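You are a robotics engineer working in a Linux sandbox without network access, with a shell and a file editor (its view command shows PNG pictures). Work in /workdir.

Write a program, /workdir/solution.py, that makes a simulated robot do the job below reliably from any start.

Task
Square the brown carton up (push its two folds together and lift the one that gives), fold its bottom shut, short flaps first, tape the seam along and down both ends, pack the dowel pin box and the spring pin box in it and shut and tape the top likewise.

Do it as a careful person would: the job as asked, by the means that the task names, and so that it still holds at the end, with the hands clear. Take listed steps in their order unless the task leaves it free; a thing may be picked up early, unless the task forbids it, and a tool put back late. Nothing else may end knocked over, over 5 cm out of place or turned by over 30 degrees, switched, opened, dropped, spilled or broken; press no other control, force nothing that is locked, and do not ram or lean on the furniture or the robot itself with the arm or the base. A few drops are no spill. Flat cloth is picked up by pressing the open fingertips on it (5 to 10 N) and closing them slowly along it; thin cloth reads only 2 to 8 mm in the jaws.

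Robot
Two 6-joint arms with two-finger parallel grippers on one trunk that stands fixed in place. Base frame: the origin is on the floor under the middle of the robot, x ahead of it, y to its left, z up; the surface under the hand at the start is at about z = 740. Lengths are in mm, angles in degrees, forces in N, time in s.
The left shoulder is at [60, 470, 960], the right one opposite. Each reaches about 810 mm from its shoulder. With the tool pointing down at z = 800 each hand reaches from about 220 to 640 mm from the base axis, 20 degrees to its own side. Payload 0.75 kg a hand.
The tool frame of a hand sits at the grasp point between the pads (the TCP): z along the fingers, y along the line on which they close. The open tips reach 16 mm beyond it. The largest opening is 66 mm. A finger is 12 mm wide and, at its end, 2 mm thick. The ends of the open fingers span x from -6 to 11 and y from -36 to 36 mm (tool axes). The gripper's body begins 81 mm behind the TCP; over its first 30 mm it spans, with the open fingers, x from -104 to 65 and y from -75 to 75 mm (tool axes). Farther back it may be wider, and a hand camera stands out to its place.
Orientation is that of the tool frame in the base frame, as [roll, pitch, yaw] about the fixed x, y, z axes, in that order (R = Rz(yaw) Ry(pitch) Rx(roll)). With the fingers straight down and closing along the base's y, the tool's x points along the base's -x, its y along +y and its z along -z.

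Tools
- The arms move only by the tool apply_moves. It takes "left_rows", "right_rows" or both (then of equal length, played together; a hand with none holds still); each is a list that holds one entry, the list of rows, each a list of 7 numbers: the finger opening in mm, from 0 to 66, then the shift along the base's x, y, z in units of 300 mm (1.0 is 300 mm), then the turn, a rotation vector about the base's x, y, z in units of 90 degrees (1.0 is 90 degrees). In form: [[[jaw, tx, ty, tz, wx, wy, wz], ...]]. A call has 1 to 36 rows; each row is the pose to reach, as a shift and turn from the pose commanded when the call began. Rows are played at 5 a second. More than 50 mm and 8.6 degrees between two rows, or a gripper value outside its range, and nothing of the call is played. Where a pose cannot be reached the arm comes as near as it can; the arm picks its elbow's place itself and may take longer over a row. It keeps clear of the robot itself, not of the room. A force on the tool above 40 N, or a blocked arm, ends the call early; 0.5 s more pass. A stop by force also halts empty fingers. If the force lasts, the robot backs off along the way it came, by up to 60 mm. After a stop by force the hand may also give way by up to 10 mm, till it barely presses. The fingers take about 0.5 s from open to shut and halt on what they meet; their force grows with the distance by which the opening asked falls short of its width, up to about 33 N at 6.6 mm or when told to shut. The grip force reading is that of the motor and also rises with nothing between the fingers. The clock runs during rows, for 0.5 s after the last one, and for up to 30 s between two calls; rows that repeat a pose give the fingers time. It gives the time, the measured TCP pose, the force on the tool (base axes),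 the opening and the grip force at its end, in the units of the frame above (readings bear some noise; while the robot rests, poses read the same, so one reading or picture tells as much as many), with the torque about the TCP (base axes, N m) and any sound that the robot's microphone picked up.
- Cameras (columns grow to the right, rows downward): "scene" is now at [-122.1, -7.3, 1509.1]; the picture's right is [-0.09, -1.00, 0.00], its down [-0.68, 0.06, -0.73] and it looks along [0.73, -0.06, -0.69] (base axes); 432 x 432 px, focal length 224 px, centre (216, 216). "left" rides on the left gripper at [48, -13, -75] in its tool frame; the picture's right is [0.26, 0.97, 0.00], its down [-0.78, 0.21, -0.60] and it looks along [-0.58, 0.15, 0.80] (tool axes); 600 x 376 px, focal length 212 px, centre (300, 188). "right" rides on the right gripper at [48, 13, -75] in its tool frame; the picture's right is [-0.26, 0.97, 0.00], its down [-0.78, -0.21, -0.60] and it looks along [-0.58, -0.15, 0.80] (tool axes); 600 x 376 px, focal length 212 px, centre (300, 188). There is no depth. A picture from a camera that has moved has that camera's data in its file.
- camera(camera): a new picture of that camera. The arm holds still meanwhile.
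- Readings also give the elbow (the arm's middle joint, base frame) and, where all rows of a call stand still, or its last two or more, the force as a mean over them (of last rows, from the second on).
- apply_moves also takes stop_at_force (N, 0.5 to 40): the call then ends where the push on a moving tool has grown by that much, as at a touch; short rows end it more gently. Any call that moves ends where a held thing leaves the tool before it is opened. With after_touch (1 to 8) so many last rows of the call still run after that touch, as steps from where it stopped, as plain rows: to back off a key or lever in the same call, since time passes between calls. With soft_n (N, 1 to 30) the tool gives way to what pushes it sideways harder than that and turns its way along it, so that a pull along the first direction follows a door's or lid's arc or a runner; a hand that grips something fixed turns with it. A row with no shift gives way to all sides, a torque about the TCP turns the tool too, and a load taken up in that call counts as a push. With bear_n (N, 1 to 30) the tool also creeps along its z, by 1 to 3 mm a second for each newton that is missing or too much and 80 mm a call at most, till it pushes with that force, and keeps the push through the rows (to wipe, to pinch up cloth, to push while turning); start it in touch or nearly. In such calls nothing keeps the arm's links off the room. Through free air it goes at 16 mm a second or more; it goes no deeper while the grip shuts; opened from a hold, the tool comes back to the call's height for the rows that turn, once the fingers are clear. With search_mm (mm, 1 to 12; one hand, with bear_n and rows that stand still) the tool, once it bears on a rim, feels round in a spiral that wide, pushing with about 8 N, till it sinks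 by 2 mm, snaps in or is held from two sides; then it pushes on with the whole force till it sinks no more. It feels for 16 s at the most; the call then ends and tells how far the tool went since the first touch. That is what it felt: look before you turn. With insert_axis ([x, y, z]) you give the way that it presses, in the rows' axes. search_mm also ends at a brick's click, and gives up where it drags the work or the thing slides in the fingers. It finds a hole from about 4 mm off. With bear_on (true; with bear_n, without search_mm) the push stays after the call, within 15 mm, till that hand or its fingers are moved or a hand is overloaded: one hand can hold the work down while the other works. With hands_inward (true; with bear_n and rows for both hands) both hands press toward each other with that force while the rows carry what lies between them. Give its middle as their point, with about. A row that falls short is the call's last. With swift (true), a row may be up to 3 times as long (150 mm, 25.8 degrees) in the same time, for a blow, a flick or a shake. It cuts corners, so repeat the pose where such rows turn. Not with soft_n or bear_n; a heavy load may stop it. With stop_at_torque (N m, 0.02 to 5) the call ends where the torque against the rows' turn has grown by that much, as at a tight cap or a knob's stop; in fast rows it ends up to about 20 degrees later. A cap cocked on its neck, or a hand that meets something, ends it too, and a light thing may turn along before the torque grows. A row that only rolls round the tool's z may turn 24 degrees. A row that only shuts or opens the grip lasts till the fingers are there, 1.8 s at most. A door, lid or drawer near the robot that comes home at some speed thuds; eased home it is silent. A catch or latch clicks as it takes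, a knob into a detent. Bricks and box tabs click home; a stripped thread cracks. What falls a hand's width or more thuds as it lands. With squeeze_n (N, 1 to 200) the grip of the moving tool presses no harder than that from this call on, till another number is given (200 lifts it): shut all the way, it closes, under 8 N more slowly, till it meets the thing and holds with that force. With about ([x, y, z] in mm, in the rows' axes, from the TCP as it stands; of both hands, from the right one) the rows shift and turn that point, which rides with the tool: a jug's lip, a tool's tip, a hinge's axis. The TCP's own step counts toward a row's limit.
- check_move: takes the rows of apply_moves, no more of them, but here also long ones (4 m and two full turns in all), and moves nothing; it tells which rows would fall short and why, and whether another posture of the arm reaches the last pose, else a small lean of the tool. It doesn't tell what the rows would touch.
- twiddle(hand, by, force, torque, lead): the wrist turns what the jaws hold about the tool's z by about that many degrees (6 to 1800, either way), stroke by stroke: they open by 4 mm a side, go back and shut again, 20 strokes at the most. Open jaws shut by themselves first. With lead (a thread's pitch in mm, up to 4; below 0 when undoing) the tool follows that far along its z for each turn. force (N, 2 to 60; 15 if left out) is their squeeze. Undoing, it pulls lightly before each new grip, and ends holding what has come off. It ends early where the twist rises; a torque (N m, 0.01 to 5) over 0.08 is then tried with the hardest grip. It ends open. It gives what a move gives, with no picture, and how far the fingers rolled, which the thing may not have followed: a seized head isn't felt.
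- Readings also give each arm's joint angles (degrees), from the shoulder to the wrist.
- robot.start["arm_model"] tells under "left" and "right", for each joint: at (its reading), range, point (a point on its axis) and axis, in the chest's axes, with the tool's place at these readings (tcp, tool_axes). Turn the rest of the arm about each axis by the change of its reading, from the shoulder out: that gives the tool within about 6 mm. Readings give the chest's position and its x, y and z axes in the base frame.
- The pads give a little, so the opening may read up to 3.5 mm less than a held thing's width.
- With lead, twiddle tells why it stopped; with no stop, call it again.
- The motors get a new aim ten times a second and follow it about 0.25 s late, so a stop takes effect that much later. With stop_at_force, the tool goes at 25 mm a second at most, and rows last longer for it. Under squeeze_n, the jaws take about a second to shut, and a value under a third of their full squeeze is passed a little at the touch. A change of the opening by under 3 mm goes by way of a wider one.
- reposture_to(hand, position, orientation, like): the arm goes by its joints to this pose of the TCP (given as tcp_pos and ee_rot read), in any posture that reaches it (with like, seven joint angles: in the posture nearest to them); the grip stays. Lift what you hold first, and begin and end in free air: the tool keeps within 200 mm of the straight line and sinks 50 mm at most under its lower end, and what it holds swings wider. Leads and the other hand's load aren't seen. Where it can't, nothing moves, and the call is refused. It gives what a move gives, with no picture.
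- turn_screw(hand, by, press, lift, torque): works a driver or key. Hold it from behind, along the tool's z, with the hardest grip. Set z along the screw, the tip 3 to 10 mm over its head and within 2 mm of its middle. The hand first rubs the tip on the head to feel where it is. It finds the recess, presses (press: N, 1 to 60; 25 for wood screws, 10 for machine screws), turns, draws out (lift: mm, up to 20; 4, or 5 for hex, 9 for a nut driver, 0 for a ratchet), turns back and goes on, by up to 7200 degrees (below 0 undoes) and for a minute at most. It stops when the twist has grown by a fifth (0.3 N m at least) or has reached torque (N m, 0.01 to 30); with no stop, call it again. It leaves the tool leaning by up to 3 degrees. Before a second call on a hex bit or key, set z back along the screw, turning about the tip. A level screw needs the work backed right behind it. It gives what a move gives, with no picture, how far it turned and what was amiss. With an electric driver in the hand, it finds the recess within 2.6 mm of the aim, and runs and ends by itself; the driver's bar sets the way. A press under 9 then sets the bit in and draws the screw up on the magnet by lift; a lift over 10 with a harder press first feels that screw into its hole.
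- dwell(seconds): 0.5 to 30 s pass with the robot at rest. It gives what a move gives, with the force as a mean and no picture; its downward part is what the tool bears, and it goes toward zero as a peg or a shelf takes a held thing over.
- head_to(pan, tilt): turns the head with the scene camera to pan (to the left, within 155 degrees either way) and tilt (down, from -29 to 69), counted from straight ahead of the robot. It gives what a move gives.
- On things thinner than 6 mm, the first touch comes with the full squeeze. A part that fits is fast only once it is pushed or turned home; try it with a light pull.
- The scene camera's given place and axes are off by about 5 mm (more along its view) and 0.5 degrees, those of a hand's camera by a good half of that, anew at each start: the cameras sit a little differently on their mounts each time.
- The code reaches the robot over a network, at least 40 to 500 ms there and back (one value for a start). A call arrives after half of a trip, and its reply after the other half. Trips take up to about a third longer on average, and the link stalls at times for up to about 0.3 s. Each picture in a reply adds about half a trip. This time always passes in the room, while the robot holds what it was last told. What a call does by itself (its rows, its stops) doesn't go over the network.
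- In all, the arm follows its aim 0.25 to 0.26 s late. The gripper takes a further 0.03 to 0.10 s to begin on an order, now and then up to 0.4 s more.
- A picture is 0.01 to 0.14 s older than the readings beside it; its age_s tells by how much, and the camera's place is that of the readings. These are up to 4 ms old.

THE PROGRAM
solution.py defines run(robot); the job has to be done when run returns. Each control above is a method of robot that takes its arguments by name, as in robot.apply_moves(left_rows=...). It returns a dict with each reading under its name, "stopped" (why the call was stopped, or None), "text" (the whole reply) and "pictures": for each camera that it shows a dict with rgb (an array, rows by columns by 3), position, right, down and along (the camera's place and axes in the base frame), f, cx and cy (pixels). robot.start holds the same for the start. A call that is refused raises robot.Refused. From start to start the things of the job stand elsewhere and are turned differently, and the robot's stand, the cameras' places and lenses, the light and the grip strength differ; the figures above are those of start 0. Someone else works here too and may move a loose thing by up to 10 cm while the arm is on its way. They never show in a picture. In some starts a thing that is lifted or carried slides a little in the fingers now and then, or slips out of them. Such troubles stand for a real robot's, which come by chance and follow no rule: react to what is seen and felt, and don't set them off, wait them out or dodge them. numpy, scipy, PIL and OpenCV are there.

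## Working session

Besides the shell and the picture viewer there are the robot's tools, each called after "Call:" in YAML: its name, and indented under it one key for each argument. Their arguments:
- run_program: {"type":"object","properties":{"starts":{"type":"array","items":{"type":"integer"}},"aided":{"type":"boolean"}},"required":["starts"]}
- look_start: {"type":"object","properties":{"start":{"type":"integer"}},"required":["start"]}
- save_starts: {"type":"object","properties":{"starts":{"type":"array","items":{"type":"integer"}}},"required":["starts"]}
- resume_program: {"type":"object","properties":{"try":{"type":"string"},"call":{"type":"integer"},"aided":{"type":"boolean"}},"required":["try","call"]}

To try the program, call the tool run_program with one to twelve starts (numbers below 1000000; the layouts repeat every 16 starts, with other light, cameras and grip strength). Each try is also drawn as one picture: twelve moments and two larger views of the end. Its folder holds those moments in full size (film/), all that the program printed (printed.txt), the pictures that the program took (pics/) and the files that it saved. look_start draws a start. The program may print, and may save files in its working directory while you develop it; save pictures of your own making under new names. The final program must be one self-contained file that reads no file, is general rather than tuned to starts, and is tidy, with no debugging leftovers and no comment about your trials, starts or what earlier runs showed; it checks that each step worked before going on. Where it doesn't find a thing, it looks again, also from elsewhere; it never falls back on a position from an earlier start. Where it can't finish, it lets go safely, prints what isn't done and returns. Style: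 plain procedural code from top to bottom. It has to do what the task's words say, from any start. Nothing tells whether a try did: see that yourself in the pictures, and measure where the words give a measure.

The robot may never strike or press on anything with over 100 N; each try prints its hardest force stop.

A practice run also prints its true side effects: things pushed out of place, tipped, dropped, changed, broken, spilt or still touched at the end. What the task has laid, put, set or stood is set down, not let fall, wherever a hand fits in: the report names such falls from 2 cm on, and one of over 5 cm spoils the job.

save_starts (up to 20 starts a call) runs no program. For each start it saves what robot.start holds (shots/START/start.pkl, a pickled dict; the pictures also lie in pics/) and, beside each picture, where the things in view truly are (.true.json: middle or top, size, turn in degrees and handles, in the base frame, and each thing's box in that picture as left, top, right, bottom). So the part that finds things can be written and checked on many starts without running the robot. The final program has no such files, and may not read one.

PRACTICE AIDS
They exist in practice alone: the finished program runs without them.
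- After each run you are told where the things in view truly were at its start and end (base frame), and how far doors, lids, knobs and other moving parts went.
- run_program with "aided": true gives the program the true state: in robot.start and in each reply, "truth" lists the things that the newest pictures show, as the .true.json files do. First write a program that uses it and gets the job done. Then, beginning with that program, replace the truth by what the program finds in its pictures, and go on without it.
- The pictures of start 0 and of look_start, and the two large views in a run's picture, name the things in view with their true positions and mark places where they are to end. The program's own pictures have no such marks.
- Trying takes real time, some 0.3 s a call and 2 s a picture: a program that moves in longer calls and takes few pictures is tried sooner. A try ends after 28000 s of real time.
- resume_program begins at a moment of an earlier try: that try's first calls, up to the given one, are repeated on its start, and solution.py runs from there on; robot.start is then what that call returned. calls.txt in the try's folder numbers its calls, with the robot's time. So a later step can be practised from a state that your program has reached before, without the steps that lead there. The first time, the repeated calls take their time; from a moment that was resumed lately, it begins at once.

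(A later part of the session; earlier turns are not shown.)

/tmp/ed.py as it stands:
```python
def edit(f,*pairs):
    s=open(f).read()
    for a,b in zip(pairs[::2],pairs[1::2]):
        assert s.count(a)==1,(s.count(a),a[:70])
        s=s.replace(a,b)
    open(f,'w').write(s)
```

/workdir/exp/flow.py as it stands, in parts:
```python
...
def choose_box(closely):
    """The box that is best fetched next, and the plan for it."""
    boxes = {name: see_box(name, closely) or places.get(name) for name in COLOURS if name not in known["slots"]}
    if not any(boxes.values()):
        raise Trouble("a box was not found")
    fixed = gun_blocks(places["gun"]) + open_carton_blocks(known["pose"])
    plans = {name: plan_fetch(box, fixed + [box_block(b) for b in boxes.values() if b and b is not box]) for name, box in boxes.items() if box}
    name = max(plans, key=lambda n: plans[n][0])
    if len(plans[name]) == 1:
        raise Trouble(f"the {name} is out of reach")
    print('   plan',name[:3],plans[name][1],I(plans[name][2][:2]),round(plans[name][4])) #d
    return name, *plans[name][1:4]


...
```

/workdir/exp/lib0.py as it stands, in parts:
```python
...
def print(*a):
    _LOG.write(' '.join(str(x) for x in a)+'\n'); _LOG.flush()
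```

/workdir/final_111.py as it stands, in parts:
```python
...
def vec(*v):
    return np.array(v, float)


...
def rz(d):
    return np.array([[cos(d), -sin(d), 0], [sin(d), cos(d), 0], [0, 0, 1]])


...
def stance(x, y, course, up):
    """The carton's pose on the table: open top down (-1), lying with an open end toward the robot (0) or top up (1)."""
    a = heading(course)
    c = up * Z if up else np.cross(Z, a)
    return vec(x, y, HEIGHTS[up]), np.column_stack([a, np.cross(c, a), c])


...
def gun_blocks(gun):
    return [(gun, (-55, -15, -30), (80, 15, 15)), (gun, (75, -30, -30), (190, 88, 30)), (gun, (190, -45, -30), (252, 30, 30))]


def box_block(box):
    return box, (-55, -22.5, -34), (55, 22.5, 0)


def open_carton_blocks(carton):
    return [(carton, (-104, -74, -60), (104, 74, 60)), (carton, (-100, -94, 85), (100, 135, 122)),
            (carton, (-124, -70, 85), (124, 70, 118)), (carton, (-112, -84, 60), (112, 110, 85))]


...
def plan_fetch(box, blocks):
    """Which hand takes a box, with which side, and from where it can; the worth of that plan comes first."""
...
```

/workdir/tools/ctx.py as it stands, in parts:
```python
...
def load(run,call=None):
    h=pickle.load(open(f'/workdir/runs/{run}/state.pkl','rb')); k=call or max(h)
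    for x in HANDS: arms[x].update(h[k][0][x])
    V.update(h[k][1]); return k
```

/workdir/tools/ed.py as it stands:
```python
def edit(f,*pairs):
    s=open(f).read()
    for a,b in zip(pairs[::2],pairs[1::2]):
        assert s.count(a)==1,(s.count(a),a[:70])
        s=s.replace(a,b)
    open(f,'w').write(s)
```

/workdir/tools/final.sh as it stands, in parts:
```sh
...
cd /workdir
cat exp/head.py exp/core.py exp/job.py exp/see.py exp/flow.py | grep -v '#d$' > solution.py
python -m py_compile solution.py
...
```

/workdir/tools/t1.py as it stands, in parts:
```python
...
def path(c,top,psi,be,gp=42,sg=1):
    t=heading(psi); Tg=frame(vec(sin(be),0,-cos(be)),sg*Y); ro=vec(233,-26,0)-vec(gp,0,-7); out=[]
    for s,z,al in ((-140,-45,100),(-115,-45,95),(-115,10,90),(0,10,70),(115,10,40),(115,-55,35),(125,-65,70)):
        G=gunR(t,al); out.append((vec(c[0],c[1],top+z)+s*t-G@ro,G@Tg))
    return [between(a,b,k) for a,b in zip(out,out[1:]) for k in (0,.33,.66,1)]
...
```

View /workdir/view/b.png

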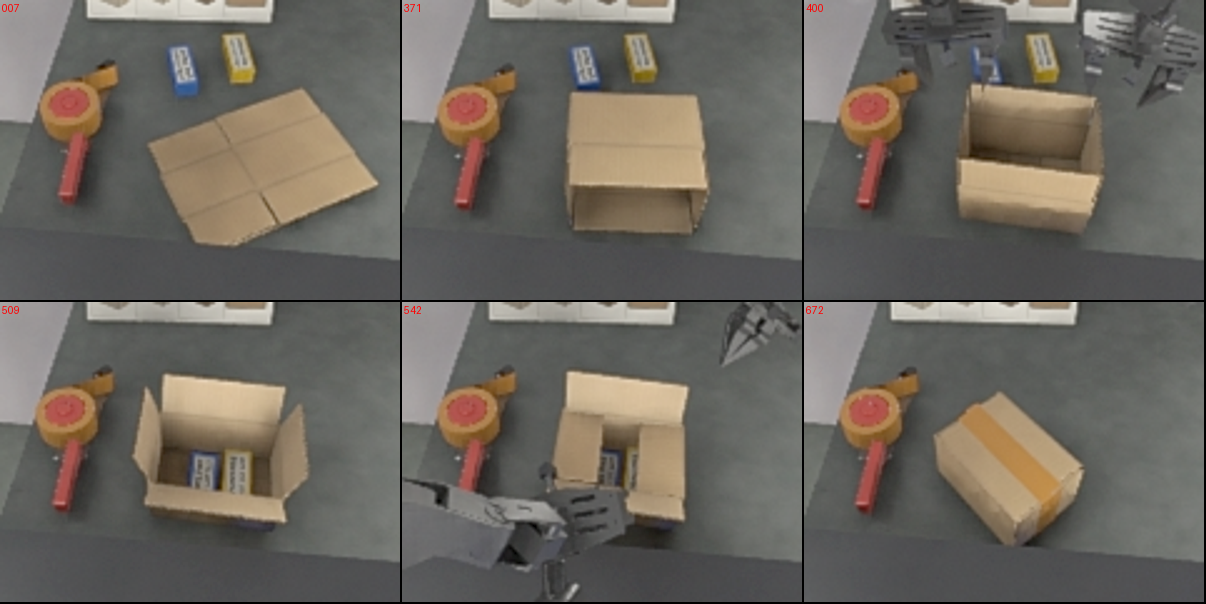

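```bash
cd /workdir && grep -n "^COLOURS" -A2 solution.py; sed -n '/^def gun_rest/,/^def get_ready/p' solution.py; grep -n "GUN_ASIDE =" solution.py; ls shots | head -80 | tr '\n' ' '; f=$(ls shots/*/pics/*scene*.true.json | head -1); echo $f; head -c 900 $f
```

```text
1624:COLOURS = {"dowel pin box": "blue", "spring pin box": "yellow"}
1625-UNFOLDED, AJAR, SHUT = np.zeros(4), vec(90, 48, 90, 48), np.full(4, 90.0)
1626-GUN_ASIDE = vec(455, 159, TABLE + 29), np.eye(3)
def gun_rest():
    """Where the gun lies between its uses: at home, unless the carton needs that place."""
    return places["gun's home"] if places["gun's home"][0][1] > 150 else GUN_ASIDE


def use_gun(gun, then, work=None):
    """Take the gun, do some work with it, and lay it down again whatever happens."""
    try:
        take_gun(gun)
        if work:
            work()
    finally:
        if arms["left"]["load"] is not NO_LOAD:
            places.pop("gun", None)
            if holds("left", 22, 6):
                move(hover("left", goal_of("left"), height=1080), step=15, may_stop=True)
                repose("left", arms["left"]["q"])
                put_gun(then)
    see_gun()


def bring(place, within):
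    """Slew the standing carton to a place unless it is there within so many mm and degrees, and not much nearer the robot."""
    aim = place
    for firmness in (1, 1.15, 1.3, 1.5, 1.7):
        if (apart(known["pose"], place) < within).all() and known["pose"][0][0] > place[0][0] - 26:
            return
        course = course_of(slew(known["pose"], aim, firmness))
        see_carton(courses=(course_of(known["pose"]), course))
        aim = place[0], rz(np.clip(0.6 * (course - course_of(known["pose"])), -6, 6)) @ place[1]


def work_place(up):
    return stance(333, -35, 91, up)


def lay_flat_ready():
    """Slide the flat carton to where both hands have room beside its folds."""
    y = min(gun_rest()[0][1] - 180, 50) - 170
    box_sides = [placed(places[name], BOX_OUTLINE)[:, 0].min() for name in COLOURS if name in places and abs(places[name][0][1] - y) < 220]
    spot = flat_pose(max(300, min([475] + box_sides) - 130), y, 90)
    for _ in range(3):
        tube = known["pose"]
        flat = flat_pose(*(tube[0] - 70 * (1 - cos(known["wall"])) * tube[1][:, 0])[:2], course_of(tube))
        if (apart(flat, spot) < (22, 8)).all():
            break
        slide_flat(flat, spot)
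        see_carton(courses=(course_of(tube), 90))
    if (apart(flat, spot) > (45, 15)).any():
        raise Trouble("the flat carton did not slide to its place")


def note_boxes():
    view = look()
    for name in COLOURS:
        box = box_finder(name)(view, places.get(name))
        if box:
            places[name] = box


def get_ready(attempt):
1626:GUN_ASIDE = vec(455, 159, TABLE + 29), np.eye(3)
0 1 10 100 101 102 103 104 105 106 107 108 109 11 110 111 112 113 114 115 116 117 118 119 12 13 14 15 2 3 4 5 6 7 8 9 shots/0/pics/000_scene.true.json
{"time_s": 0.0, "things": [{"name": "dowel pin box", "centre": [597.0, 88.0, 757.0], "size": [110.0, 45.0, 34.0], "yaw": 96.0, "tilt": 0, "foot_top_z": [740.0, 774.0], "box": [170, 223, 195, 238]}, {"name": "brown carton inside", "top": [357.0, -32.0, 813.0], "size": [188.0, 128.0], "yaw": -101.0}, {"name": "spring pin box", "centre": [580.0, -133.0, 757.0], "size": [110.0, 45.0, 34.0], "yaw": 153.0, "tilt": 0, "foot_top_z": [740.0, 774.0], "box": [221, 219, 239, 242]}, {"name": "brown carton back wall", "centre": [374.0, -177.0, 751.0], "moves": "turns", "axis": [-0.98, 0.19, 0.0], "pivot": [355.0, -276.0, 749.0], "now": 178.0, "shut_open": [90.0, 0.0], "box": [222, 255, 275, 282]}, {"name": "brown carton back top flap", "centre": [459.0, -194.0, 751.0], "handles": [[486.0, -199.0, 751.0]], "moves": "turns", "axis": [0.19, 0.98, 0.0], "pivot": [424.0, -187.0, 751.0], "now": 0.0, "shut_o
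```

```bash
cd /workdir && cat > /tmp/ord.py <<'EOF'
import sys,json,glob,numpy as np
sys.path.insert(0,'/workdir')
import final_111 as S
for st in range(16):
    T={}
    for s in (st,96+st,112+st):
        for f in glob.glob(f'/workdir/shots/{s}/pics/*.true.json'):
            for t in json.load(open(f))['things']: T.setdefault(t['name'],t)
    B={n:(S.vec(*T[n]['centre'][:2],S.BOX_TOP),S.rz(T[n]['yaw'])) for n in S.COLOURS}
    g=T.get('red tape gun',{'centre':[415,339,769]})['centre']
    gun=(S.vec(*g),np.eye(3)) if g[1]>150 else S.GUN_ASIDE
    out=[]
    for cp in ((333,-35,91),(350,-25,88),(368,-35,95)):
        fixed=S.gun_blocks(gun)+S.open_carton_blocks(S.stance(*cp,1))
        d,s=B.values()
        r=[S.plan_fetch(d,fixed+[S.box_block(s)]),S.plan_fetch(s,fixed),S.plan_fetch(s,fixed+[S.box_block(d)]),S.plan_fetch(d,fixed)]
        out.append(' '.join('%5.0f/%3.0f'%(p[0],min(p[4],99)) if len(p)>1 else '   none  ' for p in r))
    print('%2d'%st,d[0][:2].round(),s[0][:2].round(),' | '.join(out))
EOF
echo "cols: dowel first, spring second, spring first, dowel second (worth/clearance)"; python /tmp/ord.py
```

```text
cols: dowel first, spring second, spring first, dowel second (worth/clearance)
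 0 [597.  88.] [ 580. -133.]  -126/ 13   -62/ 35   -62/ 35  -126/ 13 |  -237/  2   -62/ 25   -62/ 25  -237/  2 |  -281/ -1   -89/ 18   -89/ 18  -281/ -1
 1 [ 626. -119.] [ 625. -216.]  -146/ 10   -80/ 58   -80/ 24  -108/ 38 |  -193/  5   -80/ 50   -80/ 24  -108/ 29 |  -338/ -3   -80/ 22   -80/ 22  -130/ 17
 2 [593. 161.] [ 483. -173.]   -56/ 48    39/ 13    39/ 13   -56/ 48 |   -56/ 48   -85/  1   -85/  1   -56/ 48 |   -56/ 48  -221/ -8  -221/ -8   -56/ 48
 3 [632. 224.] [548. -23.]   -87/ 87  -159/ 16  -159/ 16   -87/ 87 |   -87/ 87  -184/  8  -184/  8   -87/ 87 |   -87/ 87  -386/ -1  -397/ -3   -87/ 87
 4 [615. 125.] [ 554. -173.]   -96/ 27   -19/ 45   -19/ 45   -96/ 27 |   -96/ 27   -19/ 36   -19/ 36   -96/ 27 |   -96/ 27   -30/ 16   -30/ 16   -96/ 27
 5 [586.  10.] [ 627. -136.]  -169/ 13   -98/ 41   -98/ 41  -169/ 13 |  -270/  2   -98/ 31   -98/ 31  -270/  2 |  -339/ -2  -113/ 19  -113/ 19  -339/ -2
 6 [590.  51.] [637. -62.]  -139/ 15  -158/ 31  -158/ 31  -139/ 15 |  -140/ 15  -158/ 23  -158/ 23  -140/ 15 |  -151/ 11  -187/ 16  -187/ 16  -151/ 11
 7 [618. 151.] [618. -65.]   -83/ 52  -144/ 18  -144/ 18   -83/ 52 |   -83/ 52  -145/ 30  -145/ 30   -83/ 52 |   -83/ 52  -181/  8  -181/  8   -83/ 52
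 8 [594.  82.] [ 585. -167.]  -104/ 35   -46/ 44   -46/ 44  -104/ 35 |  -109/ 33   -46/ 36   -46/ 36  -109/ 33 |  -109/ 29   -56/ 17   -56/ 17  -109/ 29
 9 [655. 101.] [ 597. -150.]  -141/ 40   -66/ 48   -66/ 48  -141/ 40 |  -141/ 40   -66/ 39   -66/ 39  -141/ 40 |  -141/ 40   -79/ 22   -79/ 22  -141/ 40
10 [638. 197.] [631.  62.]   -93/ 21  -146/ 32  -146/ 31   -93/ 46 |   -93/ 21  -148/ 36  -150/ 18   -93/ 46 |   -93/ 21  -148/ 34  -152/ 18   -93/ 46
11 [597. 185.] [570.  -1.]   -52/ 75  -161/ 21  -168/ 14   -52/ 84 |   -52/ 64  -207/ 10  -290/  3   -52/ 64 |   -52/ 61  -227/  9  -339/  0   -52/ 61
12 [608.  69.] [575. 235.]  -134/ 17    60/ 73    60/ 73  -123/ 35 |  -153/ 10    60/ 73    60/ 73  -128/ 33 |  -153/ 10    60/ 73    60/ 73  -128/ 30
13 [599.  84.] [ 577. -148.]  -107/ 36   -52/ 24   -52/ 24  -107/ 36 |  -110/ 32   -53/ 36   -53/ 36  -110/ 32 |  -110/ 31   -70/ 21   -70/ 21  -110/ 31
14 [625.  68.] [610. -81.]  -137/ 36  -121/ 20  -121/ 20  -137/ 36 |  -139/ 38  -127/ 28  -127/ 28  -139/ 38 |  -139/ 34  -166/ 13  -166/ 13  -139/ 34
15 [588. 194.] [ 557. -144.]   -43/ 43   -37/ 35   -37/ 35   -43/ 43 |   -43/ 43   -37/ 25   -37/ 25   -43/ 43 |   -43/ 43   -55/ 18   -55/ 18   -43/ 43
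```

```bash
cd /workdir && cp exp/flow.py exp/flow_111.py && python - <<'EOF'
exec(open('/workdir/tools/ed.py').read())
edit('exp/flow.py','''    """The box that is best fetched next, and the plan for it."""''','''    """The box that the task names next, unless the other one lies in its way, and the plan for it."""''',
'''    name = max(plans, key=lambda n: plans[n][0])
''','''    name = next(iter(plans))
    if len(plans) > 1 and plans[name][0] < plan_fetch(boxes[name], fixed)[0] - 100:
        name = max(plans, key=lambda n: plans[n][0])
''')
EOF
tools/final.sh; diff solution.py final_111.py
```

```text
unused []
undefined []
2088 lines; longest 143
1988c1988
<     """The box that the task names next, unless the other one lies in its way, and the plan for it."""
---
>     """The box that is best fetched next, and the plan for it."""
1994,1996c1994
<     name = next(iter(plans))
<     if len(plans) > 1 and plans[name][0] < plan_fetch(boxes[name], fixed)[0] - 100:
<         name = max(plans, key=lambda n: plans[n][0])
---
>     name = max(plans, key=lambda n: plans[n][0])
```

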